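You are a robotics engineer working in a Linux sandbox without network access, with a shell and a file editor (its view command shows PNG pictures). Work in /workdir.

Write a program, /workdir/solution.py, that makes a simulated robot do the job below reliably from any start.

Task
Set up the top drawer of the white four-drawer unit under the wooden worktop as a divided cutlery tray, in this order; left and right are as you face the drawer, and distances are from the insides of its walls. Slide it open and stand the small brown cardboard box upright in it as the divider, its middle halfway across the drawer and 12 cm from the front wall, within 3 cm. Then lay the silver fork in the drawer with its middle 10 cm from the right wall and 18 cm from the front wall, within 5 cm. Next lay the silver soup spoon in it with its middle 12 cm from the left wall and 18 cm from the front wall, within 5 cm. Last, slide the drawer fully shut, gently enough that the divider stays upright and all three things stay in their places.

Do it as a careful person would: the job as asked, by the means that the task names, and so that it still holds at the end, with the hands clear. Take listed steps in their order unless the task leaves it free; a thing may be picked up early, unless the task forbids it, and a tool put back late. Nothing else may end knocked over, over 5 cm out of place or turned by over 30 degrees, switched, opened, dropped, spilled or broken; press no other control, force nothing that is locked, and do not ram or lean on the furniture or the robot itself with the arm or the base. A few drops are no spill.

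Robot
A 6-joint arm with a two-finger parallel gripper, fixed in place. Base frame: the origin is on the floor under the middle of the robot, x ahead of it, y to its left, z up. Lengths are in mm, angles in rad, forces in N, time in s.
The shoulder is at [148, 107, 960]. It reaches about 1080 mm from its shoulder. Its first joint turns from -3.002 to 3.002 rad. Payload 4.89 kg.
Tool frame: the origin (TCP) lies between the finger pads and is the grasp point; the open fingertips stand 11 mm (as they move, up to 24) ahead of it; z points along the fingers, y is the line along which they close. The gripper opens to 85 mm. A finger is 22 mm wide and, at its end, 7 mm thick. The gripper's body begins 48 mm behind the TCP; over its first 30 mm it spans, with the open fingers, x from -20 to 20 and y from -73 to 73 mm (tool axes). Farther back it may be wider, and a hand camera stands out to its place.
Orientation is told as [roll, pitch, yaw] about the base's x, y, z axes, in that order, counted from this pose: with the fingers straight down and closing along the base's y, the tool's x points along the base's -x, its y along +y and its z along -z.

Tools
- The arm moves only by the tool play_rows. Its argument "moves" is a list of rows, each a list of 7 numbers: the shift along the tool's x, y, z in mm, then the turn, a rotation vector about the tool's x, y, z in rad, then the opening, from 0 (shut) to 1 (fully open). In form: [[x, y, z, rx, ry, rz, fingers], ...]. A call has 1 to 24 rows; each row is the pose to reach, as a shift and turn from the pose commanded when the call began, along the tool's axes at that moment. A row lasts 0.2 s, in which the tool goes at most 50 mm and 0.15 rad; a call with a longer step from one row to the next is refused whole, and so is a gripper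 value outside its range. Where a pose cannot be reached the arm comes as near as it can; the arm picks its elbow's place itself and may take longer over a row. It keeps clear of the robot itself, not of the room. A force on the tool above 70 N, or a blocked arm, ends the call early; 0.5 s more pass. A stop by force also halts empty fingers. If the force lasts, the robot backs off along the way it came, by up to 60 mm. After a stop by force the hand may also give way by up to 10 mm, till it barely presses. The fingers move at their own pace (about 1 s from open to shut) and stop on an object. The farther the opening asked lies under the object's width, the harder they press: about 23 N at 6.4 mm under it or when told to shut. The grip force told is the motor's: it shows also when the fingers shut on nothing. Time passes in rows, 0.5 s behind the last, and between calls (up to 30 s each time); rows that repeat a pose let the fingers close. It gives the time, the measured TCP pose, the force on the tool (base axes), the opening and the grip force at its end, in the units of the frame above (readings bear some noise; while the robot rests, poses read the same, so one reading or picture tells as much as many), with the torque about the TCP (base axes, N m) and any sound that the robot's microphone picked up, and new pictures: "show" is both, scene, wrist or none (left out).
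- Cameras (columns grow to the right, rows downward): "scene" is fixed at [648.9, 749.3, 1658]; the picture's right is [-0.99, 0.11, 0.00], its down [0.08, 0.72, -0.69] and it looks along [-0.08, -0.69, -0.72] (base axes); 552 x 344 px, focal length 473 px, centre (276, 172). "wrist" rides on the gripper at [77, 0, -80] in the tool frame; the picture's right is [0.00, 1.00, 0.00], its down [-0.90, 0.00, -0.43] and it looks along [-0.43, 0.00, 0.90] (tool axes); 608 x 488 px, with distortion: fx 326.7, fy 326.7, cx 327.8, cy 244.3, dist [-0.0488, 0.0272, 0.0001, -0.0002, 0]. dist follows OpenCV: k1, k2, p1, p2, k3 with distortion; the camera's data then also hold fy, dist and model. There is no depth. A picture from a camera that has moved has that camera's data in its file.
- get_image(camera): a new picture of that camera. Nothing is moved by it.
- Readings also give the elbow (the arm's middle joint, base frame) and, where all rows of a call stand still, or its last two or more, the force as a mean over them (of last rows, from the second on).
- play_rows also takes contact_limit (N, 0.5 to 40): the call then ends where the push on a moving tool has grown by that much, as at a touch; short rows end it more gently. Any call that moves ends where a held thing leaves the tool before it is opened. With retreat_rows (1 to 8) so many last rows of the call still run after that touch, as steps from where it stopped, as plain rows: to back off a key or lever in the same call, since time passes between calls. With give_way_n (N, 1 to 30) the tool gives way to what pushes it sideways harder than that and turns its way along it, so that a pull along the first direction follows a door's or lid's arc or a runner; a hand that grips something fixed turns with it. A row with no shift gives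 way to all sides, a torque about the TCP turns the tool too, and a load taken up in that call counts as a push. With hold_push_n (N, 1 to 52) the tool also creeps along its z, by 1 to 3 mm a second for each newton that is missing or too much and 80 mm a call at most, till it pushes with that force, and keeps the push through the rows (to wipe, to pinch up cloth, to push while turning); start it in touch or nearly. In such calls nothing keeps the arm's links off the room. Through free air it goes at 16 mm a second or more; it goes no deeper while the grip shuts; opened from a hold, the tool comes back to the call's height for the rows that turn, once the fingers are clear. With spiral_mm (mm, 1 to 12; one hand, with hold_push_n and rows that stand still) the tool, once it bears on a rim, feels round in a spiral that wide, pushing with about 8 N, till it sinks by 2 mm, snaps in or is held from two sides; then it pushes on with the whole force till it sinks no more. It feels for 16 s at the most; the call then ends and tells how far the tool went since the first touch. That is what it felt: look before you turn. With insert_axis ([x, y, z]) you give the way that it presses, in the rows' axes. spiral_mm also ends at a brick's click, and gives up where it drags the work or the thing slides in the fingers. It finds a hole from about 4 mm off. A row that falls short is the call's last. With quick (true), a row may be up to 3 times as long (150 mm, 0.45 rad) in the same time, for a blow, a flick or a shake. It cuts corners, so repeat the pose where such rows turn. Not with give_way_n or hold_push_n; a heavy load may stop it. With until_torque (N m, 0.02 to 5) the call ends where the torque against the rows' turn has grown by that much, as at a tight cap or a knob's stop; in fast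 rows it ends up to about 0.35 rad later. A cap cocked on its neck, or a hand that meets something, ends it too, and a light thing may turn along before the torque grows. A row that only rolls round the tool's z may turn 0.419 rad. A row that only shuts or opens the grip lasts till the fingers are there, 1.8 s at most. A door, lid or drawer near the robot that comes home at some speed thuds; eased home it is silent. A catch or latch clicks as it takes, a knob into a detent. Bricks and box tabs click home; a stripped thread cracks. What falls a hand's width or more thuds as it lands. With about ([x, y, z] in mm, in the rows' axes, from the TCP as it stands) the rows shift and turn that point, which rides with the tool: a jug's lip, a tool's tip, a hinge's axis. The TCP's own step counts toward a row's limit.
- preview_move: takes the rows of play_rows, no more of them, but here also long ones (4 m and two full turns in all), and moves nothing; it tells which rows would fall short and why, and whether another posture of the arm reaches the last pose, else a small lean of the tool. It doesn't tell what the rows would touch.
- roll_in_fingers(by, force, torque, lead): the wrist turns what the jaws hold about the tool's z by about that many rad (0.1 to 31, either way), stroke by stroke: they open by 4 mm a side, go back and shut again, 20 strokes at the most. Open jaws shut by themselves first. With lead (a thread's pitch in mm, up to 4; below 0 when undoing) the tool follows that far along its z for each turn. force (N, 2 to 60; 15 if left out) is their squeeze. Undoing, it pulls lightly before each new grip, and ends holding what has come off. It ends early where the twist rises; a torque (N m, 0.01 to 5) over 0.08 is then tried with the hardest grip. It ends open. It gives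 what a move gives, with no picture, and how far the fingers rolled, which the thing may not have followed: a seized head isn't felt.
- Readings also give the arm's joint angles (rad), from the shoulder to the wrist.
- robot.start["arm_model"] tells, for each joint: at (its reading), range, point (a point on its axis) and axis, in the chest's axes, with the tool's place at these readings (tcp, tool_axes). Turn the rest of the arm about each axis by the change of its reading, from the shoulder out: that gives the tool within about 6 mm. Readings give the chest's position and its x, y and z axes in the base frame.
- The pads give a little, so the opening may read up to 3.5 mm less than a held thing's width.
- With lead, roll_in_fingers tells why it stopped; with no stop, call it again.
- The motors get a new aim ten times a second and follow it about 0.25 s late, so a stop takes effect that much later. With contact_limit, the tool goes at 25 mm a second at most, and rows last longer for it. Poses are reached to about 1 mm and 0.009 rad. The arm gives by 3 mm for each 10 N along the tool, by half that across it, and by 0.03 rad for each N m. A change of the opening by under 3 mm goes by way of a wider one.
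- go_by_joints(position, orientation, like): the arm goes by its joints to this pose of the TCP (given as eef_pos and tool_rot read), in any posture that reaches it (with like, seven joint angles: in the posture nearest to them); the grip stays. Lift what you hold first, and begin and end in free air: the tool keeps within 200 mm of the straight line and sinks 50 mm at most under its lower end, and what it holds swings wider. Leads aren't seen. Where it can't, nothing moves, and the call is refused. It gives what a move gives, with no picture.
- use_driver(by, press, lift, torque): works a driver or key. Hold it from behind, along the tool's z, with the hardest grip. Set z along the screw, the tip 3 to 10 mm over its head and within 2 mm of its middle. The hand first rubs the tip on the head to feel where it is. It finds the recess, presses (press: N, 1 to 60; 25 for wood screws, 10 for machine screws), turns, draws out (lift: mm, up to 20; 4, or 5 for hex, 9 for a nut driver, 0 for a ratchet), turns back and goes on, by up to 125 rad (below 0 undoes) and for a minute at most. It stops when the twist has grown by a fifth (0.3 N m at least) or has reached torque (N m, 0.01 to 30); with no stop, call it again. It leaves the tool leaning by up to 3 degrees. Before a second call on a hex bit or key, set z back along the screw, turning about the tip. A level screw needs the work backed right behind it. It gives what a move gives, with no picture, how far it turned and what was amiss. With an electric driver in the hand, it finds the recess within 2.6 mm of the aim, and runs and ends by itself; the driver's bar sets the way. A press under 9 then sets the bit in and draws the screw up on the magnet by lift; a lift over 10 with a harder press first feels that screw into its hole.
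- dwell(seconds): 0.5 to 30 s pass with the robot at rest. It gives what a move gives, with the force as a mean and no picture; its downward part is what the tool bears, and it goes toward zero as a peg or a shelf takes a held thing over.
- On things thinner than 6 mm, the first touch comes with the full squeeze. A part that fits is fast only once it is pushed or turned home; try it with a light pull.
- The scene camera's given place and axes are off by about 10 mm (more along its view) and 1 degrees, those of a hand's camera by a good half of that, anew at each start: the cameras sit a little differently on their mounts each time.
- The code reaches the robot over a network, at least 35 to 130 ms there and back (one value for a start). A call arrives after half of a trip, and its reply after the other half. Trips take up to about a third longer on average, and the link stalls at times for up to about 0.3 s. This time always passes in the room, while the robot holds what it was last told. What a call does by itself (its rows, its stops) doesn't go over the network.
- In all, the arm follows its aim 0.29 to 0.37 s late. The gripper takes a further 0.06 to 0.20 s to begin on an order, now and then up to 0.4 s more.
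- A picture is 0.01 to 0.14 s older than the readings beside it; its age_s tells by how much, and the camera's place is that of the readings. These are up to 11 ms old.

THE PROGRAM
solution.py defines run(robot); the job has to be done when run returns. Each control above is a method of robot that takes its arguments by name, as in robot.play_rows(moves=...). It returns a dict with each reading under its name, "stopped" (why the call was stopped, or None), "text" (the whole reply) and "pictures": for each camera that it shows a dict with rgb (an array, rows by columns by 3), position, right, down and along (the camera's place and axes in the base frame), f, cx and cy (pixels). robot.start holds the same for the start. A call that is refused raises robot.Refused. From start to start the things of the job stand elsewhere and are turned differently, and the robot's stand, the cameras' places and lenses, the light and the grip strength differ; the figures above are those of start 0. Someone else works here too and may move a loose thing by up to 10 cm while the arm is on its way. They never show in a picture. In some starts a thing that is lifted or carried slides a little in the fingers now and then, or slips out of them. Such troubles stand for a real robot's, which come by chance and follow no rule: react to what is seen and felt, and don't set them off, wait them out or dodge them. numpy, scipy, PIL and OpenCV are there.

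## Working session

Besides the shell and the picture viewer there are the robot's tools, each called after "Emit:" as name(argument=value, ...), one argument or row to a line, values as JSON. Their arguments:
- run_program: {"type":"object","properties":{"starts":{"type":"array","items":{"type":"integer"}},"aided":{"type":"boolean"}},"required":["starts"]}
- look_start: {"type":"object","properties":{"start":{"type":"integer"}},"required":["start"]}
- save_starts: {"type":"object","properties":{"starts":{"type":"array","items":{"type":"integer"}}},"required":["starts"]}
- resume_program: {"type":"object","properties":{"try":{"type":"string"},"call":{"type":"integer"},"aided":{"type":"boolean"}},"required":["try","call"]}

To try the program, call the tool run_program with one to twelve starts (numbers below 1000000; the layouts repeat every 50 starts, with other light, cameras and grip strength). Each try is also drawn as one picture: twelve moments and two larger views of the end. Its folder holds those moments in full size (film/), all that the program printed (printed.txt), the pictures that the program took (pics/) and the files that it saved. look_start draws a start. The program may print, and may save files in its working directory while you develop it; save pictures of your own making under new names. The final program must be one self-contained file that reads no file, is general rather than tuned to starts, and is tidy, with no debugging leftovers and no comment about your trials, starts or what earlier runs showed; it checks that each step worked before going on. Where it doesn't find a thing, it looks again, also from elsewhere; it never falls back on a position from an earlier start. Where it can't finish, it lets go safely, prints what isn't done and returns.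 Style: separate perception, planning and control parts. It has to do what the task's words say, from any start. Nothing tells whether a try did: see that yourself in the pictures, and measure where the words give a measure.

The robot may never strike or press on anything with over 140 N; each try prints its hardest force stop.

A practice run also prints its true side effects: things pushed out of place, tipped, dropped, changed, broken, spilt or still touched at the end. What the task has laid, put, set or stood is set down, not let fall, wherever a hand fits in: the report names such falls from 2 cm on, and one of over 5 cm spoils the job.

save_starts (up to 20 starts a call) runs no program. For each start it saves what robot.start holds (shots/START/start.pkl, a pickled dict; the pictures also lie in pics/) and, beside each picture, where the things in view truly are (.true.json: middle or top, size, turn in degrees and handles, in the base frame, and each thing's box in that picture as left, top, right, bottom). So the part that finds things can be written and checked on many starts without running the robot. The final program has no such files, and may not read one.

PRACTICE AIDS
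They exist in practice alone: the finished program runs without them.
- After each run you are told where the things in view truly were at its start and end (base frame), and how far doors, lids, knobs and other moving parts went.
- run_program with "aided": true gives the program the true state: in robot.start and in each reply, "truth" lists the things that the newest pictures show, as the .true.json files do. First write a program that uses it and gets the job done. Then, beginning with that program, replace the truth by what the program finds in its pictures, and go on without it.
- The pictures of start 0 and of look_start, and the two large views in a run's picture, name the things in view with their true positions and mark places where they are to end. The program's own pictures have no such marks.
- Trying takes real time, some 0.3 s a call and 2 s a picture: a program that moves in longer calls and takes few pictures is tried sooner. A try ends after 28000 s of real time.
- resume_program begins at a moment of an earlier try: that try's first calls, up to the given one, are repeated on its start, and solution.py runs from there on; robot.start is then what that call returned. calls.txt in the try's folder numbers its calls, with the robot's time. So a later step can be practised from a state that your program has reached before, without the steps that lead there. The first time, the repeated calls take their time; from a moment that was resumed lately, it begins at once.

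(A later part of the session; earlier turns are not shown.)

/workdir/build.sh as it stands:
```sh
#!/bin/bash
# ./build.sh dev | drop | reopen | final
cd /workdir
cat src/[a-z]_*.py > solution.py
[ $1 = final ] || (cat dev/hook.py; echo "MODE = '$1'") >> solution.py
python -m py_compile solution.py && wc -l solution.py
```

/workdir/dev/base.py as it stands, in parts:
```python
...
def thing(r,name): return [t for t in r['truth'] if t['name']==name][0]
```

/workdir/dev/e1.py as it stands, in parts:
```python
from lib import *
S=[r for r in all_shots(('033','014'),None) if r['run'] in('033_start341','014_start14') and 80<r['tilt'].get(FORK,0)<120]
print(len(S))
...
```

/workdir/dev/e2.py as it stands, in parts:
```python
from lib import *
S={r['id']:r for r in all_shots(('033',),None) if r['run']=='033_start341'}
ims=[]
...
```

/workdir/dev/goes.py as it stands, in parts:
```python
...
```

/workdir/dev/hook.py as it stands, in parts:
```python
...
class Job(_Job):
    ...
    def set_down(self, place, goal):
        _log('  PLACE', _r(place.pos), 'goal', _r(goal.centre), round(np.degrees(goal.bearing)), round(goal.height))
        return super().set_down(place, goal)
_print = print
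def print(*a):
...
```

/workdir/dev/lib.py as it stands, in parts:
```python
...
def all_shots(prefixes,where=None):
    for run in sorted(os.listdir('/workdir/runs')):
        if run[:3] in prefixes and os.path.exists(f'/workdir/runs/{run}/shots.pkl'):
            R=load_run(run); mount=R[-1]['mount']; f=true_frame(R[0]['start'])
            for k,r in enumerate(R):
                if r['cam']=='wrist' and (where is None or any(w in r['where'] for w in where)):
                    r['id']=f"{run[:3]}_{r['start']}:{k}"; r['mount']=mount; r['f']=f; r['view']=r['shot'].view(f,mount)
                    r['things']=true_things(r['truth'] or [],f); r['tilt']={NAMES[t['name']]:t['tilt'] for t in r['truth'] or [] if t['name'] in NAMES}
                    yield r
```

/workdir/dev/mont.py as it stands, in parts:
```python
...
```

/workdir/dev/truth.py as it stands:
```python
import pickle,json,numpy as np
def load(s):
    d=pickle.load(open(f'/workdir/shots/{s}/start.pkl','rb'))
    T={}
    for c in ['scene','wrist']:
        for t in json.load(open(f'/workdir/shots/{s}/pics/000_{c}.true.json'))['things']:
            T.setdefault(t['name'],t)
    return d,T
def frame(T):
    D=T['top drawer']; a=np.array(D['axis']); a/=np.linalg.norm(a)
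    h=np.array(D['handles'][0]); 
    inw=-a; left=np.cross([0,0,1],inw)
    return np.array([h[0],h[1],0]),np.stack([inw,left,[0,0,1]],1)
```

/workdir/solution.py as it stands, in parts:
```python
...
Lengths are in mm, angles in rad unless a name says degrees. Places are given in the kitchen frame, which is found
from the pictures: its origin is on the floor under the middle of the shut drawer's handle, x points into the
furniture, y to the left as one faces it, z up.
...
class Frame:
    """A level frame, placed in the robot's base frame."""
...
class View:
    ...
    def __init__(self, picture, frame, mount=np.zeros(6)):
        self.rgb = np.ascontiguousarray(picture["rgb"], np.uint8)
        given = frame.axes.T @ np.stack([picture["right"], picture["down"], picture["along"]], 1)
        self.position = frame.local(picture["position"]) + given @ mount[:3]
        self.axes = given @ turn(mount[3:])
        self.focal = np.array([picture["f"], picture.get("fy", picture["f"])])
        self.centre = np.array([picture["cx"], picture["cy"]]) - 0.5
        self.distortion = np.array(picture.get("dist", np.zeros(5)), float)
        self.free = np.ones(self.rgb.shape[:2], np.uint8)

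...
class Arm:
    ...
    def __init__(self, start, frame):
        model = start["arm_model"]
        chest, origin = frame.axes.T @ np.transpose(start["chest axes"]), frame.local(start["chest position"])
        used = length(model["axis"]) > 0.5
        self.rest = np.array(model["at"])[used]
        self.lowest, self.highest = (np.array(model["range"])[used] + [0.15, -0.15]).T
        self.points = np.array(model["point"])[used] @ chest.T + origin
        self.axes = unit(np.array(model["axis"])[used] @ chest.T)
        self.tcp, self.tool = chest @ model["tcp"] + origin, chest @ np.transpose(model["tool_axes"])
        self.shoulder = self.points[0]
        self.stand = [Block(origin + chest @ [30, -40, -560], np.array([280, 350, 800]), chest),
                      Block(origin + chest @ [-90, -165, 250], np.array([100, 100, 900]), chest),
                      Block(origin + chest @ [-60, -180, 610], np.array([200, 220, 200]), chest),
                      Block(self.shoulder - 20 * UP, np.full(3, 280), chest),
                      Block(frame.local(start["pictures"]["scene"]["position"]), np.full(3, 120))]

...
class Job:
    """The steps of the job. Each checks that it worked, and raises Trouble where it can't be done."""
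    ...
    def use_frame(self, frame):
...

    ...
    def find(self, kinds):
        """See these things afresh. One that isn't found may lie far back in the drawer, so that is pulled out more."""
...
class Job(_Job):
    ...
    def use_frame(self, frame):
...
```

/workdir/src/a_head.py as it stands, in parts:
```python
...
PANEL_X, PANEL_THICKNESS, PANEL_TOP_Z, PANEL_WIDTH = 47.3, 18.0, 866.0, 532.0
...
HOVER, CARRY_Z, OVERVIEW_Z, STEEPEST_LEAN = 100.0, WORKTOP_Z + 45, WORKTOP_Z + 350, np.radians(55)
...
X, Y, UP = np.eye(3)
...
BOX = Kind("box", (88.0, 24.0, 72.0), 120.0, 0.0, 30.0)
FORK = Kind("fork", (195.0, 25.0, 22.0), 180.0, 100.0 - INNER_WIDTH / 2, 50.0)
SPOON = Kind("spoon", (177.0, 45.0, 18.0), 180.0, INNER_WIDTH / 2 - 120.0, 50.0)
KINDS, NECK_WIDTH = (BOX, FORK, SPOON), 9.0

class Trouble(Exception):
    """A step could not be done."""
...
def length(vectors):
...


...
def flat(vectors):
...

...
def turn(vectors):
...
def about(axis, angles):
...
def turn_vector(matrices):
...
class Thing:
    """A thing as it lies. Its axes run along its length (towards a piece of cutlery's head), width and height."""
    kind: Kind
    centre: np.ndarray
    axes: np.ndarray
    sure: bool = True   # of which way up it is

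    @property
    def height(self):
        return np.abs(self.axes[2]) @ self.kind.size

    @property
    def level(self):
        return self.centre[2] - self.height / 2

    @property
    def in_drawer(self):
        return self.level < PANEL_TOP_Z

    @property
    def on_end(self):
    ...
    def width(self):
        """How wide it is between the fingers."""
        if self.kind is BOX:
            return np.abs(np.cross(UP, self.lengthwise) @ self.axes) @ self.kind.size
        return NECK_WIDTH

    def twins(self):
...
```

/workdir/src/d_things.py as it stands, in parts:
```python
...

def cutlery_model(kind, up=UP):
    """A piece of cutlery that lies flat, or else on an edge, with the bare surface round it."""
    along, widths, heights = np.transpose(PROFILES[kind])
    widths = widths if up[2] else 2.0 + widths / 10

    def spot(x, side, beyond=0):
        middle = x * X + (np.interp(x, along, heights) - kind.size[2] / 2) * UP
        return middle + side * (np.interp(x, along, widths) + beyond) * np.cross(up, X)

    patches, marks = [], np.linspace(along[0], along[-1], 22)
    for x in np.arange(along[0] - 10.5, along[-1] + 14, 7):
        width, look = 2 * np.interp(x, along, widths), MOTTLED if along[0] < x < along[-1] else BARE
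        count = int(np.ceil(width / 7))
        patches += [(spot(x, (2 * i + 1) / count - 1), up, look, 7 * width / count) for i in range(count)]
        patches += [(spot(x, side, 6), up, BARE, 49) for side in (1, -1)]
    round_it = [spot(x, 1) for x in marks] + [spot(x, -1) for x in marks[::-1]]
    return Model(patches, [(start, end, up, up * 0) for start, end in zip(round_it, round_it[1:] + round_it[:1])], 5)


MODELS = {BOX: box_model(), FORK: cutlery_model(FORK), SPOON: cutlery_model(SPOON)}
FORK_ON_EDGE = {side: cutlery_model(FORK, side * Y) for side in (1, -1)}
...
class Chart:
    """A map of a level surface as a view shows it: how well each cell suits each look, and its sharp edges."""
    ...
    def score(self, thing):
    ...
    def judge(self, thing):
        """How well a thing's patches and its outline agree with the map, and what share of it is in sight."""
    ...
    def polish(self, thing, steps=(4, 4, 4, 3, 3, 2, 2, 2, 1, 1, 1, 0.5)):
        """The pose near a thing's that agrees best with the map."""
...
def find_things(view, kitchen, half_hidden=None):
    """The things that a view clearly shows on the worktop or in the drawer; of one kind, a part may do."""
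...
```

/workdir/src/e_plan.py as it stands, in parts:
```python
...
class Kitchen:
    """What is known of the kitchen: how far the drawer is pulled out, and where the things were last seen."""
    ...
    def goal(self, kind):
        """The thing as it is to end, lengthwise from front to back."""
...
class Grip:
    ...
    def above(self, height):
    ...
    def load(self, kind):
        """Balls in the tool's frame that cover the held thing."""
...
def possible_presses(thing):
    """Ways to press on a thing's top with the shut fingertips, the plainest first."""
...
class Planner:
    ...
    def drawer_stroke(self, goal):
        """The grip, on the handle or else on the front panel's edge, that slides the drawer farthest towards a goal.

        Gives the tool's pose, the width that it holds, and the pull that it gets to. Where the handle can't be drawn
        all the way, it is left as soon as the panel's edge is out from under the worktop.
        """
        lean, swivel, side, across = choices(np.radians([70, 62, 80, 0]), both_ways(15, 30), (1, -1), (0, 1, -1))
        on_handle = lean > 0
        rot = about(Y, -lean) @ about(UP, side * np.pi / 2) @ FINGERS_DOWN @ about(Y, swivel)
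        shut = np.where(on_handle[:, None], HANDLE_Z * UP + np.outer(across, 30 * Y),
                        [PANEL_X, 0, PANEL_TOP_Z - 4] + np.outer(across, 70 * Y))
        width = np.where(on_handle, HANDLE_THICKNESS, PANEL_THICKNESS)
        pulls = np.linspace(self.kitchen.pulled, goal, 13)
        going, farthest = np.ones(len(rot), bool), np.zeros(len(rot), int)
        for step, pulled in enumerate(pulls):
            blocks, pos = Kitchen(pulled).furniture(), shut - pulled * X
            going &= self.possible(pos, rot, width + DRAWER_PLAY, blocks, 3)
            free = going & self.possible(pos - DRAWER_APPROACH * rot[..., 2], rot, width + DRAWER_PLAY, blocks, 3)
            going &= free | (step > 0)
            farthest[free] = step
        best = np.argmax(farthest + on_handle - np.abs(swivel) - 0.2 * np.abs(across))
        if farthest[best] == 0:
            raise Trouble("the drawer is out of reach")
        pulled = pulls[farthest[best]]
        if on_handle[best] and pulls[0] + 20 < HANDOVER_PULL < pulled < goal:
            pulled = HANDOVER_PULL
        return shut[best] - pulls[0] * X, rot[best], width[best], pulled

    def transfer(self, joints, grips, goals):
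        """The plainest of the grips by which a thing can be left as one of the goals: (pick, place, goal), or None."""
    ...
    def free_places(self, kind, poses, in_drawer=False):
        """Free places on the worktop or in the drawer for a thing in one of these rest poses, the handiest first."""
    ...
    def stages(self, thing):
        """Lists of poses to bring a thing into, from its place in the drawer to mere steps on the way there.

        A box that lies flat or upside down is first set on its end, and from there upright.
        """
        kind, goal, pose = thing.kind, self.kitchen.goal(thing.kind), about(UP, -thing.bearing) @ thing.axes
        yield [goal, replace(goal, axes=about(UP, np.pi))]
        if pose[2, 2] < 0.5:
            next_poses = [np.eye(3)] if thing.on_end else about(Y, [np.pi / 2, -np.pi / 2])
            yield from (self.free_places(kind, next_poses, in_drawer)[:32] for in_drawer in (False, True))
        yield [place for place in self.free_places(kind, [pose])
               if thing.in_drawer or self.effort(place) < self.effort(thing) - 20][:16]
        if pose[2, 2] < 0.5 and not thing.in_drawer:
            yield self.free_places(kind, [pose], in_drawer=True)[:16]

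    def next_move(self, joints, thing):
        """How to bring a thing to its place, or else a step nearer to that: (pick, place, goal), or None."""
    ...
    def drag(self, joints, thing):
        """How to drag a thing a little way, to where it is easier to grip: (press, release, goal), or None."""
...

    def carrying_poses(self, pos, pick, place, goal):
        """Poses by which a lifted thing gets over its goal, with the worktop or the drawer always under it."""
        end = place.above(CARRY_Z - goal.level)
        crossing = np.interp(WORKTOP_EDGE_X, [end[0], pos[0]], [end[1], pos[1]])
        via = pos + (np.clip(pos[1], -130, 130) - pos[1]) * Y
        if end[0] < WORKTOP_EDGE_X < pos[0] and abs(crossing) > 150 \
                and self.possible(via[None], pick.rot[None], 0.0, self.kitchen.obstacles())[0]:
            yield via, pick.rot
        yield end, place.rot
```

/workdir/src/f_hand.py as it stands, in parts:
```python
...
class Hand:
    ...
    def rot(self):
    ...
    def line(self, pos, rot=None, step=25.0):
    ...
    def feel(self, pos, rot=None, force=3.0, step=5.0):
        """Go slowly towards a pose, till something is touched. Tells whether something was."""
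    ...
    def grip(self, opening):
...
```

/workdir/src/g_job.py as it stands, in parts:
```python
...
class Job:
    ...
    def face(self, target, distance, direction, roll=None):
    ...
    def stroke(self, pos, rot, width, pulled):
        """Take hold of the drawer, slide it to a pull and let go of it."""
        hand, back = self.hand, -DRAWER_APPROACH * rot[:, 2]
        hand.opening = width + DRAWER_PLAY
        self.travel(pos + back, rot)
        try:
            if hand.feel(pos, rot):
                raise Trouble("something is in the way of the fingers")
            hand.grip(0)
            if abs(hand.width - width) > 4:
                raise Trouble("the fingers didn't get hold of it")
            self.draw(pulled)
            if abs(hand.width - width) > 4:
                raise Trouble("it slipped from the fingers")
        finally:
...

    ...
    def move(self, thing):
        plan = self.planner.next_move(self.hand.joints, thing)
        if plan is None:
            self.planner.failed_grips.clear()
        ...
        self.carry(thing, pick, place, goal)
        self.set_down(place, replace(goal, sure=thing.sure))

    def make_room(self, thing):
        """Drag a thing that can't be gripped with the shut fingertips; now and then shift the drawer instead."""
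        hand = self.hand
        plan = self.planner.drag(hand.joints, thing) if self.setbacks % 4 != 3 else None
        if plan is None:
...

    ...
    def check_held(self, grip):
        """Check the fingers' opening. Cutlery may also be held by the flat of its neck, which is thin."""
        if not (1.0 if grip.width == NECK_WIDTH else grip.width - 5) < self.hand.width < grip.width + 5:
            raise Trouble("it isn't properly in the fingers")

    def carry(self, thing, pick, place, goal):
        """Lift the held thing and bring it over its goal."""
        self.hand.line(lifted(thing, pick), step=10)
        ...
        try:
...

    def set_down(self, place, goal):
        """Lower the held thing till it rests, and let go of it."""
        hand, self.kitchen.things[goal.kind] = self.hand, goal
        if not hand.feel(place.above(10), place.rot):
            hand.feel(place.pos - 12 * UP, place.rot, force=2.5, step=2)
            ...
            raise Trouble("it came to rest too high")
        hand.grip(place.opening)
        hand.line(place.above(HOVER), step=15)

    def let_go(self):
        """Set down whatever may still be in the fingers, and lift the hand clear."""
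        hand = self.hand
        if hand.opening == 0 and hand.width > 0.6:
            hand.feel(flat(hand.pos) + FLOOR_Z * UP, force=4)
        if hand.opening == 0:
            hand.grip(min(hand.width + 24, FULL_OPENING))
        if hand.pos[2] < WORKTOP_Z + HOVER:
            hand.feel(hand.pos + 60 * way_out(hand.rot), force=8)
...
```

View /workdir/view/a.png

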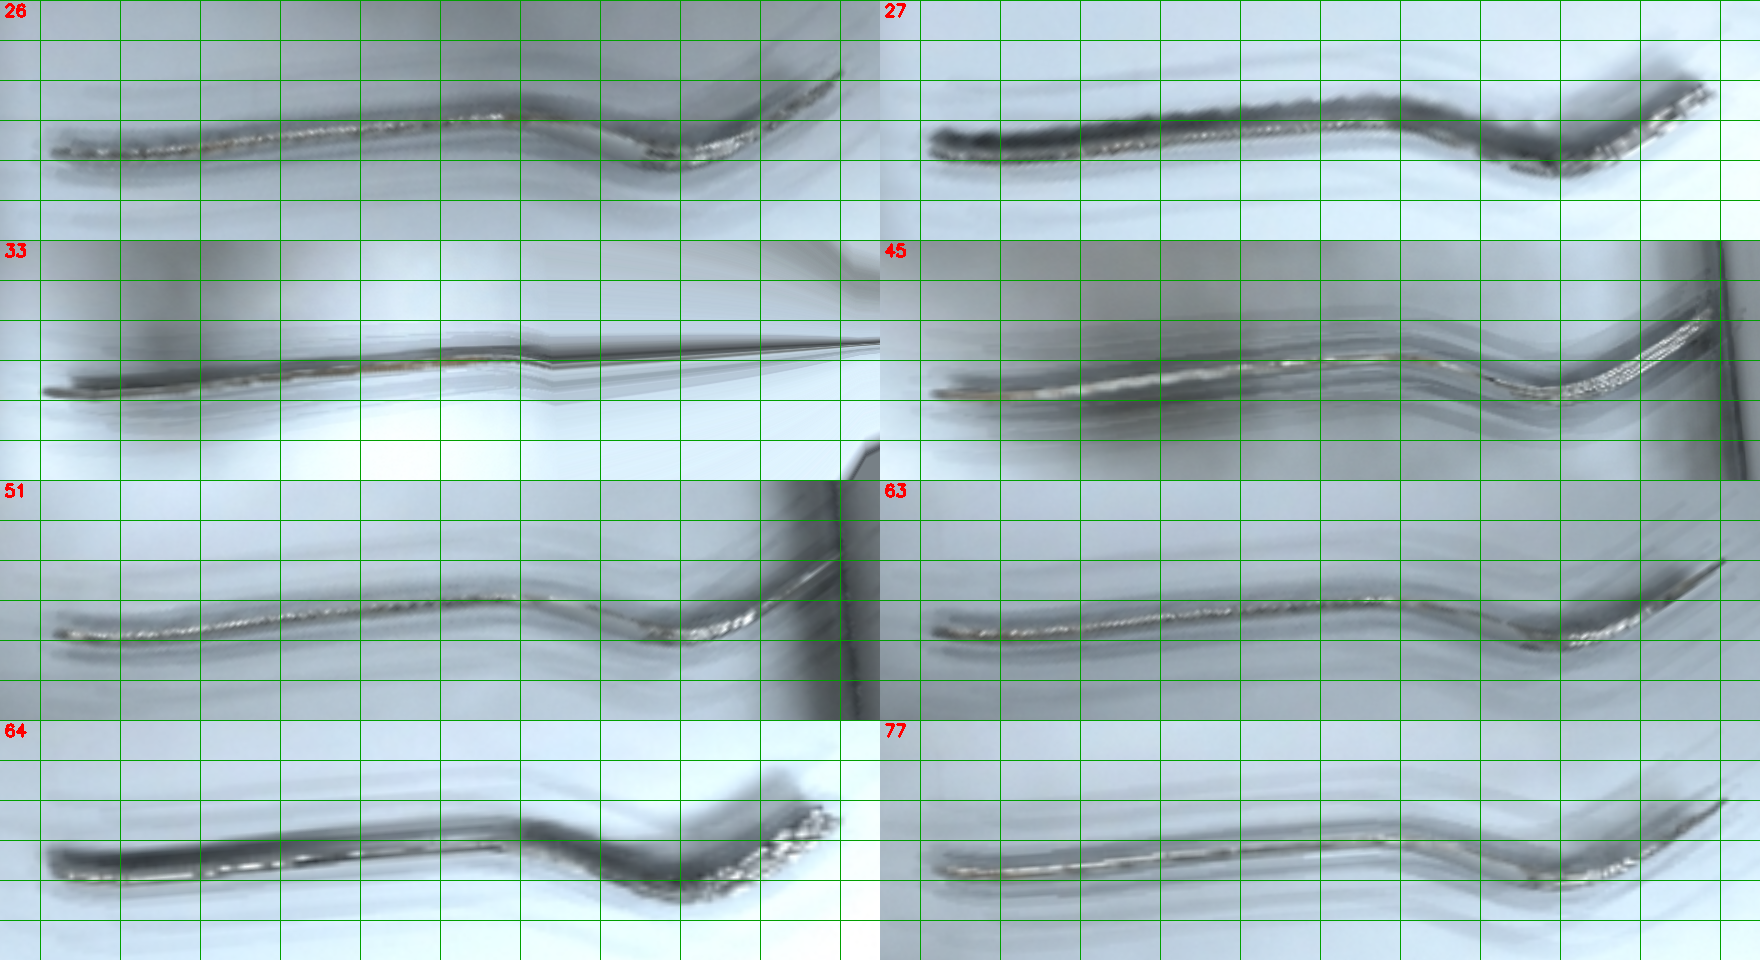

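```bash
cd /workdir/dev && cat > e3.py <<'E'
from lib import *
S=[r for r in all_shots(('033','014'),None) if r['run'] in('033_start341','014_start14') and 80<r['tilt'].get(FORK,0)<120]
C=[(r,Chart(r['view'],760.,r['pulled'])) for r in S]
src=open('../src/d_things.py').read(); fn=src[src.index('def cutlery_model'):src.index('MODELS = ')]
for a,b in [(2,10),(2,5),(2.5,5),(3,10),(3,5),(2,3),(3,3),(3.5,6),(4,6)]:
    exec(fn.replace('2.0 + widths / 10',f'{a}+widths/{b}'))
    FORK_ON_EDGE.update({s:cutlery_model(FORK,s*Y) for s in(1,-1)})
    J=[];w=[]
    for r,c in C:
        t=r['things'][FORK]
        e=max([c.polish(c.polish(Thing(FORK,flat(t.centre)+772.5*UP+d*t.axes[:,1],t.axes@about(X,np.pi/2)))) for d in(0,-4,4)],key=c.score); j=c.judge(e)
        if j[2]<.7: continue
        f=max([c.polish(c.polish(Thing(FORK,flat(t.centre)+771*UP+d*t.axes[:,1],t.axes))) for d in(0,-4,4)],key=c.score)
        J.append(j); w.append(c.score(e)>c.score(f))
    J=np.array(J); print(a,b,len(J),np.median(J,0).round(2),'pass',((J[:,0]>.36)&(J[:,1]>.46)).sum(),'beats flat',sum(w))
E
python e3.py
```

```text
2 10 44 [0.35 0.54 0.94] pass 14 beats flat 12
2 5 43 [0.41 0.55 0.93] pass 23 beats flat 25
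2.5 5 43 [0.42 0.54 0.93] pass 28 beats flat 30
3 10 44 [0.41 0.55 0.93] pass 29 beats flat 29
3 5 43 [0.44 0.55 0.94] pass 33 beats flat 37
2 3 43 [0.43 0.54 0.94] pass 31 beats flat 36
3 3 43 [0.45 0.51 0.93] pass 31 beats flat 42
3.5 6 43 [0.44 0.55 0.93] pass 31 beats flat 41
4 6 43 [0.45 0.52 0.93] pass 31 beats flat 42
```

```bash
cd /workdir/dev && sed -i 's|widths = widths if up\[2\] else 2.0 + widths / 10|widths = widths if up[2] else 3 + widths / 4|' ../src/d_things.py && cat > e4.py <<'E'
from lib import *
cv2.setNumThreads(1)
S=[r for r in all_shots(tuple(sys.argv[2].split(',')),['search','survey'])]
res=[]
for r in S[int(sys.argv[1])::2]:
    F=find_things(r['view'],Kitchen(r['pulled']))
    for k in KINDS:
        t=r['things'].get(k); f=F.get(k)
        res.append(dict(id=r['id'],kind=k.name,t=t and (t.centre,t.axes,r['tilt'][k]),f=f and (f.centre,f.axes)))
pickle.dump(res,open(f'../view/edge{sys.argv[1]}.pkl','wb'))
E
cat > e5.py <<'E'
from lib import *
res=[r for f in glob.glob('../view/edge?.pkl') for r in pickle.load(open(f,'rb'))]
for kind in ('box','fork','spoon'):
    ok=0;eok=0
    for r in res:
        if r['kind']!=kind or not r['f']: continue
        if not r['t']: print('FALSE',kind,r['id'],r['f'][0].round()); continue
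        d=length(r['f'][0]-r['t'][0]); e=kind=='fork' and abs(r['f'][1][2,1])>.5; te=kind=='fork' and 80<r['t'][2]<120
        if d>14 or e!=te: print('WRONG',kind,r['id'],round(d),'edge',e,'tilt',r['t'][2],'z',round(r['t'][0][2]))
        else: ok+=1; eok+=e
    print(kind,ok,eok)
E
export OMP_NUM_THREADS=1 OPENBLAS_NUM_THREADS=1; (python e4.py 0 032,033 & python e4.py 1 032,033; wait); python e5.py
```

```text
box 212 0
WRONG fork 033_341:44 5 edge False tilt 99 z 768
WRONG fork 033_341:47 14 edge True tilt 99 z 768
fork 193 26
spoon 127 0
```

```bash
cd /workdir && python - <<'E'
p='src/a_head.py'; s=open(p).read()
s=s.replace('''    @property
    def lengthwise(self):''','''    @property
    def on_edge(self):
        return self.kind is not BOX and abs(self.axes[2, 1]) > 0.5

    @property
    def lengthwise(self):''')
open(p,'w').write(s)
p='src/e_plan.py'; s=open(p).read()
s=s.replace('''    def carrying_poses(self''','''    def roll_over(self, joints, fork):
        """The same for a fork that stands on its edge: a short drag tips it onto its back, or else onto its face."""
        goals = (replace(fork, centre=fork.centre + shift * fork.axes[:, 2]) for shift in (-30, 30))
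        return next(filter(None, (self.transfer(joints, possible_presses(fork), [goal]) for goal in goals)), None)

    def carrying_poses(self''')
s=s.replace("[PANEL_X, 0, PANEL_TOP_Z - 4] + np.outer","[PANEL_X, 0, PANEL_TOP_Z - 2] + np.outer")
open(p,'w').write(s)
p='src/g_job.py'; s=open(p).read()
s=s.replace("        plan = self.planner.next_move(self.hand.joints, thing)\n","        plan = None if thing.on_edge else self.planner.next_move(self.hand.joints, thing)\n")
s=s.replace("""        hand = self.hand
        plan = self.planner.drag(hand.joints, thing) if""","""        hand, plan_for = self.hand, self.planner.roll_over if thing.on_edge else self.planner.drag
        plan = plan_for(hand.joints, thing) if""")
s=s.replace("            if hand.feel(pos, rot):\n","            if hand.feel(pos + back * 0.8, rot) or hand.feel(pos, rot):\n")
open(p,'w').write(s)
E
./build.sh dev
```

```text
1699 solution.py
```

Emit:
run_program(
  starts=[341,336],
  aided=true,
)

```text
start 341: the program ran to its end; ended at 333 s after 167 calls; force stops 0; side effects: none; picture: runs/034_start341/film.png
truly, at the start (base frame, mm): top drawer middle [875.0, -535.0, 778.0], slid to 0.0 (shut 0.0, open 475.0); stock cube box middle [643.0, -556.0, 946.0], turned -135.0 degrees; fork middle [725.0, -447.0, 921.0], turned 140.0 degrees; soup spoon middle [683.0, -659.0, 919.0], turned -154.0 degrees
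truly, at the end (base frame, mm): top drawer middle [875.0, -535.0, 778.0], slid to 0.0 (shut 0.0, open 475.0)
truly, parts that move: top drawer slides from 0 (shut) to 475 (open) mm: 0 at the start, 0 to 370.7 on the way, 0 at the end; kettle switch turns from 0 (shut) to 14 (open) degrees: 0 at the start, 0 to 0 on the way, 0 at the end; second drawer slides from 0 (shut) to 475 (open) mm: 0 at the start, 0 to 0 on the way, 0 at the end; third drawer slides from 0 (shut) to 475 (open) mm: 0 at the start, 0 to 0 on the way, 0 at the end
The cutlery tray is set up and the drawer is shut.

start 336: the program ran to its end; ended at 251 s after 122 calls; force stops 0; side effects: none; picture: runs/034_start336/film.png
truly, at the start (base frame, mm): top drawer middle [1047.0, -9.0, 778.0], slid to 0.0 (shut 0.0, open 475.0); stock cube box middle [892.0, -69.0, 946.0], turned -90.0 degrees; fork middle [977.0, -53.0, 921.0], turned -101.0 degrees; soup spoon middle [879.0, -324.0, 920.0], turned -67.0 degrees
truly, at the end (base frame, mm): top drawer middle [1047.0, -9.0, 778.0], slid to 0.0 (shut 0.0, open 475.0)
truly, parts that move: top drawer slides from 0 (shut) to 475 (open) mm: 0 at the start, 0 to 367.4 on the way, 0 at the end; kettle switch turns from 0 (shut) to 14 (open) degrees: 0 at the start, 0 to 0 on the way, 0 at the end; second drawer slides from 0 (shut) to 475 (open) mm: 0 at the start, 0 to 0 on the way, 0 at the end; third drawer slides from 0 (shut) to 475 (open) mm: 0 at the start, 0 to 0 on the way, 0 at the end
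The cutlery tray is set up and the drawer is shut.
```

```bash
cd /workdir/dev && python goes.py 034_start341 034_start336; grep stroke ../runs/034_start336/log.txt | cut -c1-150 | head -20
```

```text
034_start341
  Pb lean0 roll0 skew0 | t956w23.6 c1001w23.6 t1003w23.6 s883w23.6 s850w23.6 s850w23.6 l850w23.6 it came to rest too high. -> -182 -0 795 0 0 looks1
  Pb lean0 roll0 skew0 | t808w23.6 c1000w23.6 t1000w23.6 s881w23.6 s817w23.6 s808w23.6  -> -185 -0 795 0 0 looks1
  Pf lean0 roll0 skew0 |  it is no longer where it was. -> 62 -37 921 173 0 looks1
  Pf lean0 roll0 skew0 | t935w7.4 t985w0.1 row 3: the held thing left the -> 77 -42 921 171 0 looks2
  Pf lean0 roll0 skew0 |  it is no longer where it was. -> 124 -9 921 170 0 looks1
  Pf lean0 roll0 skew0 | t935w7.7 c979w7.7 t978w7.7 s859w7.7 s794w7.7 s784w7.7  -> -124 -123 770 180 0 looks2
  Ps lean20 roll0 skew12 | t938w7.8 c981w7.8 t982w7.8 s864w7.8 s796w7.8 s788w7.8  -> -125 104 769 4 17 looks1
034_start336
  Pb lean0 roll0 skew0 | t956w23.8 c1002w23.8 t1002w23.8 s882w23.8 s816w23.8 s805w23.8  -> -182 -0 795 180 0 looks1
  Pf lean20 roll0 skew24 | t938w7.5 c981w7.5 t980w7.5 s862w7.5 s795w7.5 s788w7.5  -> -119 -123 770 180 0 looks1
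  Ps lean10 roll0 skew0 | t936w7.1 c980w7.1 t980w7.1 t978w7.1 s861w7.1 s796w7.1 s785w7.1  -> -122 103 769 0 0 looks1
23 48.5 open_drawer>slide_drawer>stroke>travel 13  pos [-45.2, 30.6, 818.2] F [-1.1, 0.5, -0.2] w 43.6 ff 0.1  
24 49.9 open_drawer>slide_drawer>stroke 3 3.0 pos [-36.6, 25.4, 816.4] F [0.7, -0.7, -0.1] w 43.6 ff 0.1  
25 52.6 open_drawer>slide_drawer>stroke 10 3.0 pos [-0.7, 0.5, 795.8] F [1.0, -0.1, 0.0] w 43.6 ff 0.0  
26 54.2 open_drawer>slide_drawer>stroke 1  pos [-0.9, 0.6, 795.5] F [-0.2, 0.0, 0.3] w 11.4 ff 25.5  
27 57.4 open_drawer>slide_drawer>stroke>draw 12  pos [-132.8, 1.1, 795.5] F [3.2, 6.4, -0.8] w 11.4 ff 25.4  
28 59.4 open_drawer>slide_drawer>stroke 1  pos [-132.9, 1.2, 795.5] F [-0.4, -0.5, 0.7] w 44.0 ff 0.1  
29 61.4 open_drawer>slide_drawer>stroke 6  pos [-180.9, 29.0, 822.0] F [0.3, -0.0, 0.6] w 44.0 ff 0.1  
31 66.6 open_drawer>slide_drawer>stroke>travel 19  pos [-83.6, 0.9, 925.4] F [-0.2, 0.1, -0.4] w 50.1 ff 0.1  
32 67.9 open_drawer>slide_drawer>stroke 3 3.0 pos [-85.5, 0.0, 911.1] F [0.7, -0.6, -0.5] w 50.1 ff 0.1  
33 70.7 open_drawer>slide_drawer>stroke 10 3.0 pos [-83.8, 0.8, 863.1] F [-0.6, 0.3, -0.3] w 50.1 ff 0.1  
34 72.3 open_drawer>slide_drawer>stroke 1  pos [-84.6, 0.8, 863.4] F [-4.0, -1.2, 0.0] w 18.2 ff 25.3  
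35 77.1 open_drawer>slide_drawer>stroke>draw 20  pos [-321.5, 1.5, 863.0] F [3.3, 4.9, 3.1] w 18.2 ff 25.5  
36 78.9 open_drawer>slide_drawer>stroke 1  pos [-321.5, 1.5, 863.1] F [-0.1, -0.6, 0.1] w 50.1 ff 0.0  
37 80.6 open_drawer>slide_drawer>stroke 5  pos [-321.8, -1.6, 922.6] F [0.1, -1.0, -0.3] w 50.1 ff 0.0  
105 213.2 shut_drawer>slide_drawer>stroke>travel 15  pos [-321.6, -3.1, 926.0] F [-0.8, 0.7, 0.2] w 50.2 ff 0.1  
106 214.6 shut_drawer>slide_drawer>stroke 3 3.0 pos [-320.9, 1.0, 911.6] F [0.6, 1.2, 0.4] w 50.2 ff 0.0  
107 217.4 shut_drawer>slide_drawer>stroke 10 3.0 pos [-322.0, -1.1, 864.3] F [-0.1, 0.5, 0.1] w 50.2 ff 0.1  
108 219.0 shut_drawer>slide_drawer>stroke 1  pos [-321.6, -1.0, 864.3] F [3.0, 1.0, 0.1] w 18.0 ff 26.5  
109 223.9 shut_drawer>slide_drawer>stroke>draw 21  pos [-77.3, -1.8, 864.3] F [-4.0, -3.8, 3.3] w 18.0 ff 25.8  
110 225.9 shut_drawer>slide_drawer>stroke 1  pos [-77.3, -1.8, 864.3] F [-0.2, -0.4, -0.4] w 50.2 ff 0.0  
```

Emit:
save_starts(
  starts=[341],
)

```text
shots/341: start.pkl, pics/000_scene.true.json, pics/000_wrist.true.json
```

```bash
cd /workdir && sed -n 120,130p runs/033_start341/calls.txt | cut -c1-150; grep -n -E "^12[3-8] " runs/033_start341/log.txt | cut -c1-170; grep -n -E "shot (20|21) " runs/014_start14/log.txt | cut -c1-200; ls runs/033_start341 | head
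```

```text
120 245.5 s play_rows
121 246.4 s play_rows
122 248.1 s play_rows
123 251.9 s play_rows
124 253.2 s play_rows
125 256.5 s play_rows
126 256.8 s preview_move
127 261.5 s play_rows
128 261.6 s get_image
129 264.1 s preview_move
130 265.8 s play_rows
146:123 251.9 put_away>have_a_go>move>move>carry 21  pos [-120.1, -121.5, 919.8] F [-1.1, 0.2, -0.7] w 0.0 ff 23.0 stopped in row 17: the held thing left the tool; the co
148:124 253.2 put_away>have_a_go>let_go 1  pos [-119.9, -121.4, 920.3] F [0.4, -0.3, -0.5] w 24.3 ff 0.1  
149:125 256.5 put_away>have_a_go>let_go 13 8 pos [-121.3, -121.7, 980.2] F [-0.8, 0.2, -0.1] w 24.3 ff 0.0  
150:127 261.5 put_away>have_a_go>find>search>shots_from>face>travel 20  pos [-100.6, -96.0, 946.3] F [-0.1, -0.5, -1.1] w 85.0 ff 0.0  
151:128 shot 26 wrist put_away>have_a_go>find>search>shots_from [('stock', [-183.8, 0.5, 795.0], 0, 0), ('fork', [-76.4, -102.8, 768.0], -178, 99), ('soup ', [195.7, -223
106:66 shot 20 wrist put_away>have_a_go>move>take>take [('stock', [-183.8, -0.5, 795.0], 0, 180), ('fork', [86.3, -27.5, 921.0], -42, 0), ('soup ', [190.8, -238.3, 919.0], -43, 0)]
116:75 shot 21 wrist put_away>have_a_go>find>search>shots_from [('stock', [-183.8, -0.5, 795.0], 0, 180), ('fork', [-42.5, -167.4, 768.0], -151, 99), ('soup ', [190.8, -238.3, 919.0], -43, 0)]
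calls.txt
film
film.png
log.txt
pics
printed.txt
shots.pkl
solution.py
```

```bash
cd /workdir && cat > dev/resume.py <<'E'
# python dev/resume.py RUNDIR CALL : dev build that restores the job's state of that moment (frame, mount, pull)
import sys,pickle,base64,os
run,call=sys.argv[1],int(sys.argv[2]); s=int(run.split('start')[1])
r=[x for x in pickle.load(open(f'/workdir/runs/{run}/shots.pkl','rb')) if x['n']<=call+1][-1]
st=pickle.load(open(f'/workdir/shots/{s}/start.pkl','rb'))
st={k:st[k] for k in('arm_model','chest axes','chest position')}|{'pictures':{'scene':{'position':st['pictures']['scene']['position']}}}
blob=base64.b64encode(pickle.dumps((st,r['frame'],r['mount'],r['pulled']))).decode()
os.system('/workdir/build.sh dev')
open('/workdir/solution.py','a').write(f'''
import base64 as _b
_st,_fr,_mo,_pu=_pickle.loads(_b.b64decode({blob!r}))
def _look(self):
    self.mount=_mo; self.kitchen.pulled=_pu; self.kitchen.surveyed=True; self.use_frame(Frame(*_fr))
    self.find(KINDS); self.laid=(BOX,)
Job.look_round=_look; Job.open_drawer=lambda self:None
_run0=run
def run(robot):
    robot.start.update(_st); robot.start.pop('truth',None); _run0(robot)
''')
E
python dev/resume.py 033_start341 127
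```

```text
1699 solution.py
```

Emit:
resume_program(
  try="033_start341",
  call=127,
  aided=true,
)

```text
start 341: the program ran to its end; ended at 826 s after 269 calls; force stops 0; side effects: none; picture: runs/036_start341/film.png
truly, at the start (base frame, mm): top drawer middle [875.0, -535.0, 778.0], slid to 0.0 (shut 0.0, open 475.0); stock cube box middle [643.0, -556.0, 946.0], turned -135.0 degrees; fork middle [725.0, -447.0, 921.0], turned 140.0 degrees; soup spoon middle [683.0, -659.0, 919.0], turned -154.0 degrees
truly, at the end (base frame, mm): top drawer middle [615.0, -274.0, 778.0], slid to 368.6 (shut 0.0, open 475.0); stock cube box middle [574.0, -233.0, 795.0], turned -45.0 degrees; top drawer inside top [661.0, -321.0, 760.0], turned -135.0 degrees; fork middle [519.0, -445.0, 768.0], turned 137.0 degrees; soup spoon middle [683.0, -659.0, 919.0], turned -154.0 degrees
truly, parts that move: top drawer slides from 0 (shut) to 475 (open) mm: 0 at the start, 0 to 457.6 on the way, 368.6 at the end; kettle switch turns from 0 (shut) to 14 (open) degrees: 0 at the start, 0 to 0 on the way, 0 at the end; second drawer slides from 0 (shut) to 475 (open) mm: 0 at the start, 0 to 0 on the way, 0 at the end; third drawer slides from 0 (shut) to 475 (open) mm: 0 at the start, 0 to 0 on the way, 0 at the end
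Stopped: the fork couldn't be brought to its place. Not done: laying the fork in it, laying the spoon in it, shutting the drawer.
```

```bash
cd /workdir && grep -v -E "ERR|face>travel" runs/036_start341/log.txt | sed -e "s/\[('stock', [^)]*), //" -e "s/, ('soup.*//" -e 's/put_away>have_a_go>//' | cut -c1-200 | head -70
```

```text
3 shot 0 wrist find>search>shots_from ('fork', [-76.4, -102.8, 768.0], -178, 99)
  SEEN [('box', [-182.6, 1.2, 796.0], 0, 72), ('fork', [-76.7, -99.4, 772.5], -178, 25)]
6 shot 1 wrist find>search>shots_from ('fork', [-76.4, -102.8, 768.0], -178, 99)
  SEEN [('box', [-182.1, 1.2, 796.0], 0, 72), ('fork', [-77.6, -99.4, 772.5], -178, 25)]
9 shot 2 wrist find>search>shots_from ('fork', [-76.4, -102.8, 768.0], -178, 99)
  SEEN [('spoon', [196.3, -224.6, 919.0], -109, 18)]
11 280.1 move>move>make_room>make_room>travel 11  pos [-71.4, -107.7, 909.1] F [-0.9, -0.1, 0.6] w 0.2 ff 24.3  
12 284.4 move>move>make_room>make_room 18 3.0 pos [-71.8, -109.9, 819.2] F [0.6, 1.0, 0.5] w 0.2 ff 24.2  
13 287.9 move>move>make_room>make_room 18 4 pos [-72.2, -108.7, 796.2] F [-0.2, -0.2, 0.3] w 0.2 ff 22.0 stopped in row 15: the force on the tool changed by as much as was asked; the commanded pose no
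14 288.8 move>move>make_room>make_room 1  pos [-72.1, -108.2, 796.0] F [-1.8, -0.3, 3.7] w 0.2 ff 22.1  
15 290.9 move>move>make_room>make_room 7 15 pos [-70.7, -137.9, 795.9] F [0.5, 2.2, 6.7] w 0.2 ff 22.1  
16 293.0 move>move>make_room>make_room 7  pos [-71.9, -137.9, 893.1] F [1.0, -0.1, 1.0] w 0.2 ff 24.8  
  PRINT The fork needs another go: there was no way to take hold of it.
17 294.3 let_go 1  pos [-71.9, -137.9, 893.2] F [0.4, -0.4, 0.5] w 24.4 ff 0.0  
18 297.6 let_go 13 8 pos [-71.9, -137.4, 952.4] F [0.1, 0.6, 0.3] w 24.4 ff 0.0  
21 shot 3 wrist find>search>shots_from ('fork', [-75.0, -132.5, 768.0], -178, 99)
  SEEN [('fork', [-72.4, -129.6, 772.5], -178, 25)]
24 shot 4 wrist find>search>shots_from ('fork', [-75.0, -132.5, 768.0], -178, 99)
  SEEN [('box', [-182.6, 1.1, 796.0], 1, 72), ('fork', [-74.4, -128.7, 772.5], -177, 25)]
26 311.1 move>move>make_room>make_room>travel 7  pos [-73.5, -138.0, 910.9] F [0.3, -0.7, 0.6] w 0.1 ff 24.1  
27 315.6 move>move>make_room>make_room 19 3.0 pos [-75.5, -138.9, 819.1] F [-0.3, 0.3, -0.3] w 0.1 ff 24.1  
28 318.9 move>move>make_room>make_room 17 4 pos [-73.7, -139.8, 796.0] F [0.0, 0.3, 0.5] w 0.1 ff 22.5 stopped in row 14: the force on the tool changed by as much as was asked; the commanded pose now 
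29 319.8 move>move>make_room>make_room 1  pos [-74.1, -139.9, 795.8] F [0.9, 0.5, 4.1] w 0.1 ff 22.0  
30 321.7 move>move>make_room>make_room 6 15 pos [-72.6, -168.1, 795.8] F [0.2, 2.1, 8.0] w 0.1 ff 21.9  
31 323.8 move>move>make_room>make_room 7  pos [-72.2, -168.3, 893.6] F [-0.0, -0.4, -0.6] w 0.1 ff 24.2  
  PRINT The fork needs another go: there was no way to take hold of it.
32 325.1 let_go 1  pos [-72.2, -168.3, 893.9] F [-1.0, -0.3, 0.1] w 24.1 ff 0.0  
33 328.4 let_go 13 8 pos [-72.2, -167.7, 951.9] F [-0.8, 0.7, -0.1] w 24.1 ff 0.0  
36 shot 5 wrist find>search>shots_from ('fork', [-73.7, -160.8, 768.0], -178, 99)
  SEEN [('box', [-183.6, -0.1, 796.0], 1, 72), ('fork', [-74.5, -158.6, 772.5], -178, 25)]
38 338.4 move>move>make_room>make_room>travel 5  pos [-82.6, -153.7, 910.3] F [0.4, -0.1, -1.0] w 0.4 ff 25.7  
39 342.9 move>move>make_room>make_room 19 3.0 pos [-84.1, -153.4, 820.6] F [0.2, -0.2, 0.3] w 0.4 ff 25.3  
40 346.4 move>move>make_room>make_room 18 4 pos [-83.6, -153.7, 795.9] F [1.5, 0.4, 1.0] w 0.4 ff 25.5 stopped in row 15: the force on the tool changed by as much as was asked; the commanded pose now 
41 347.3 move>move>make_room>make_room 1  pos [-83.8, -153.9, 795.5] F [-0.4, 0.2, 3.9] w 0.4 ff 25.7  
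42 349.2 move>move>make_room>make_room 6 15 pos [-81.9, -179.4, 795.3] F [-0.8, 11.5, 6.8] w 0.4 ff 25.5  
43 351.3 move>move>make_room>make_room 7  pos [-81.2, -184.4, 892.7] F [0.2, 0.4, 0.1] w 0.4 ff 25.8  
  PRINT The fork needs another go: there was no way to take hold of it.
44 352.8 let_go 1  pos [-81.0, -184.4, 892.7] F [-0.5, 0.5, 0.2] w 24.7 ff 0.0  
45 356.1 let_go 13 8 pos [-80.7, -185.2, 952.4] F [0.0, 0.4, 0.6] w 24.7 ff 0.0  
48 shot 6 wrist find>search>shots_from ('fork', [-72.3, -187.7, 768.0], -178, 99)
  SEEN [('box', [-182.8, -1.0, 796.0], 0, 72)]
51 shot 7 wrist find>search>shots_from ('fork', [-72.3, -187.7, 768.0], -178, 99)
  SEEN [('box', [-183.0, 0.4, 796.0], 0, 72), ('fork', [-70.3, -185.0, 772.5], -179, 25)]
53 373.9 move>move>make_room>make_room>shift_drawer>slide_drawer>stroke>travel 8  pos [-323.4, 71.3, 922.7] F [-0.7, 0.7, -0.8] w 50.2 ff 0.1  
54 375.2 move>move>make_room>make_room>shift_drawer>slide_drawer>stroke 3 3.0 pos [-322.8, 70.4, 912.7] F [0.3, 0.3, -0.5] w 50.2 ff 0.1  
55 377.9 move>move>make_room>make_room>shift_drawer>slide_drawer>stroke 10 3.0 pos [-322.4, 69.6, 864.6] F [0.6, 0.6, -0.5] w 50.2 ff 0.0  
56 379.4 move>move>make_room>make_room>shift_drawer>slide_drawer>stroke 1  pos [-323.1, 69.7, 864.6] F [-2.9, -0.2, -0.5] w 18.1 ff 31.8  
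57 381.7 move>move>make_room>make_room>shift_drawer>slide_drawer>stroke>draw 8  pos [-409.4, 69.5, 864.5] F [3.9, 4.5, 2.1] w 18.1 ff 31.6  
58 383.6 move>move>make_room>make_room>shift_drawer>slide_drawer>stroke 1  pos [-410.1, 69.6, 864.5] F [0.2, 0.8, 1.2] w 49.4 ff 0.1  
59 385.3 move>move>make_room>make_room>shift_drawer>slide_drawer>stroke 5  pos [-412.4, 69.2, 923.7] F [0.4, -0.9, 0.1] w 49.4 ff 0.1  
62 shot 8 wrist move>move>make_room>make_room>shift_drawer>look_into_drawer>shots_from ('fork', [-158.5, -187.6, 768.0], -178, 99)
  PRINT The fork needs another go: there was no way to take hold of it.
65 shot 9 wrist find>search>shots_from ('fork', [-158.5, -187.6, 768.0], -178, 99)
  SEEN [('fork', [-158.8, -183.1, 772.5], -178, 25)]
68 shot 10 wrist find>search>shots_from ('fork', [-158.5, -187.6, 768.0], -178, 99)
  SEEN [('box', [-268.2, -0.1, 796.0], 1, 72), ('fork', [-161.0, -176.2, 772.5], -179, 25)]
70 403.0 move>move>make_room>make_room>travel 17  pos [-162.0, -166.5, 910.0] F [-0.5, 0.6, -0.4] w 0.0 ff 25.1  
71 407.5 move>move>make_room>make_room 19 3.0 pos [-161.1, -165.4, 820.3] F [-0.6, -0.7, -1.3] w 0.0 ff 25.5  
72 411.8 move>move>make_room>make_room 18 4 pos [-159.8, -165.0, 785.1] F [0.0, 0.6, -0.6] w 0.0 ff 26.1  
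73 413.9 move>move>make_room>make_room 7  pos [-159.9, -166.3, 885.4] F [1.0, -0.0, 0.7] w 0.0 ff 25.5  
  PRINT The fork needs another go: there was no way to take hold of it.
74 415.2 let_go 1  pos [-159.8, -166.4, 885.3] F [-0.1, 0.0, 0.5] w 24.1 ff 0.0  
75 418.5 let_go 13 8 pos [-160.4, -166.1, 945.0] F [0.1, 0.1, 0.4] w 24.1 ff 0.1  
78 shot 11 wrist find>search>shots_from ('fork', [-158.5, -187.6, 768.0], -178, 99)
  SEEN [('fork', [-157.1, -186.3, 772.5], -178, 25)]
81 shot 12 wrist find>search>shots_from ('fork', [-158.5, -187.6, 768.0], -178, 99)
  SEEN [('box', [-268.5, 1.0, 796.0], 0, 72), ('fork', [-160.2, -181.1, 772.5], -179, 25)]
83 431.7 move>move>make_room>make_room>travel 7  pos [-160.9, -172.4, 911.5] F [0.2, -0.9, -0.6] w 0.0 ff 23.6  
84 436.2 move>move>make_room>make_room 19 3.0 pos [-160.4, -168.5, 818.9] F [-0.2, -0.1, -1.0] w 0.0 ff 23.0  
85 440.3 move>move>make_room>make_room 17 4 pos [-159.5, -170.2, 784.7] F [-0.4, -0.3, 0.0] w 0.0 ff 23.0  
```

```bash
cd /workdir && python - <<'E'
p='src/a_head.py'; s=open(p).read()
s=s.replace("KINDS, NECK_WIDTH = (BOX, FORK, SPOON), 9.0","KINDS, NECK_WIDTH, NECK_THICKNESS = (BOX, FORK, SPOON), 9.0, 3.0")
s=s.replace("        return NECK_WIDTH\n","        return NECK_THICKNESS if self.on_edge else NECK_WIDTH\n")
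open(p,'w').write(s)
p='src/e_plan.py'; s=open(p).read()
a=s.index('    def roll_over'); b=s.index('    def carrying_poses')
s=s[:a]+s[b:]
s=s.replace('''        A box that lies flat or upside down is first set on its end, and from there upright.
''','''        A box that lies flat or upside down is first set on its end, and from there upright. A fork that stands on
        its edge is first leant halfway over, just above the surface.
''')
s=s.replace('''        if pose[2, 2] < 0.5:
            next_poses =''','''        if thing.on_edge:
            for in_drawer in (False, True):
                places = self.free_places(kind, [turn(turn_vector(pose) / 2)], in_drawer)[:32]
                yield [replace(place, centre=place.centre + 8 * UP) for place in places]
        elif pose[2, 2] < 0.5:
            next_poses =''')
open(p,'w').write(s)
p='src/g_job.py'; s=open(p).read()
s=s.replace("        plan = None if thing.on_edge else self.planner.next_move(self.hand.joints, thing)\n","        plan = self.planner.next_move(self.hand.joints, thing)\n")
s=s.replace("""        hand, plan_for = self.hand, self.planner.roll_over if thing.on_edge else self.planner.drag
        plan = plan_for(hand.joints, thing) if""","""        hand = self.hand
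        plan = self.planner.drag(hand.joints, thing) if""")
s=s.replace("""        self.set_down(place, replace(goal, sure=thing.sure))
""","""        self.kitchen.things[thing.kind] = replace(goal, sure=thing.sure)
        release = self.tip_out if goal.on_edge else self.set_down
        release(place)
        self.hand.line(place.above(HOVER), step=15)
""")
s=s.replace("""    def set_down(self, place, goal):""","""    def set_down(self, place):""")
s=s.replace("        hand, self.kitchen.things[goal.kind] = self.hand, goal\n","        hand = self.hand\n")
s=s.replace("""        hand.grip(place.opening)
        hand.line(place.above(HOVER), step=15)
""",'''        hand.grip(place.opening)

    def tip_out(self, place):
        """Lower a leaning fork, open the fingers and draw them out from under it, so that it settles flat."""
        hand = self.hand
        if hand.feel(place.above(10), place.rot):
            raise Trouble("it met something on its way down")
        hand.feel(place.pos, place.rot, step=2)
        hand.grip(place.opening)
        hand.line(hand.pos - 25 * place.rot[:, 2], step=8)
''')
s=s.replace("if not (1.0 if grip.width == NECK_WIDTH else grip.width - 5) <","if not (1.0 if grip.width <= NECK_WIDTH else grip.width - 5) <")
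open(p,'w').write(s)
p='dev/hook.py'; s=open(p).read()
s=s.replace("""    def set_down(self, place, goal):
""","""    def carry(self, thing, pick, place, goal):
""").replace("return super().set_down(place, goal)","return super().carry(thing, pick, place, goal)")
open(p,'w').write(s)
E
python dev/resume.py 033_start341 127
```

```text
1710 solution.py
```

Emit:
resume_program(
  try="033_start341",
  call=127,
  aided=true,
)

```text
start 341: the program ran to its end; ended at 650 s after 182 calls; force stops 0; side effects: none; picture: runs/037_start341/film.png
truly, at the start (base frame, mm): top drawer middle [875.0, -535.0, 778.0], slid to 0.0 (shut 0.0, open 475.0); stock cube box middle [643.0, -556.0, 946.0], turned -135.0 degrees; fork middle [725.0, -447.0, 921.0], turned 140.0 degrees; soup spoon middle [683.0, -659.0, 919.0], turned -154.0 degrees
truly, at the end (base frame, mm): top drawer middle [875.0, -535.0, 778.0], slid to 0.0 (shut 0.0, open 475.0)
truly, parts that move: top drawer slides from 0 (shut) to 475 (open) mm: 0 at the start, 0 to 369.4 on the way, 0 at the end; kettle switch turns from 0 (shut) to 14 (open) degrees: 0 at the start, 0 to 0 on the way, 0 at the end; second drawer slides from 0 (shut) to 475 (open) mm: 0 at the start, 0 to 0 on the way, 0 at the end; third drawer slides from 0 (shut) to 475 (open) mm: 0 at the start, 0 to 0 on the way, 0 at the end
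The cutlery tray is set up and the drawer is shut.
```

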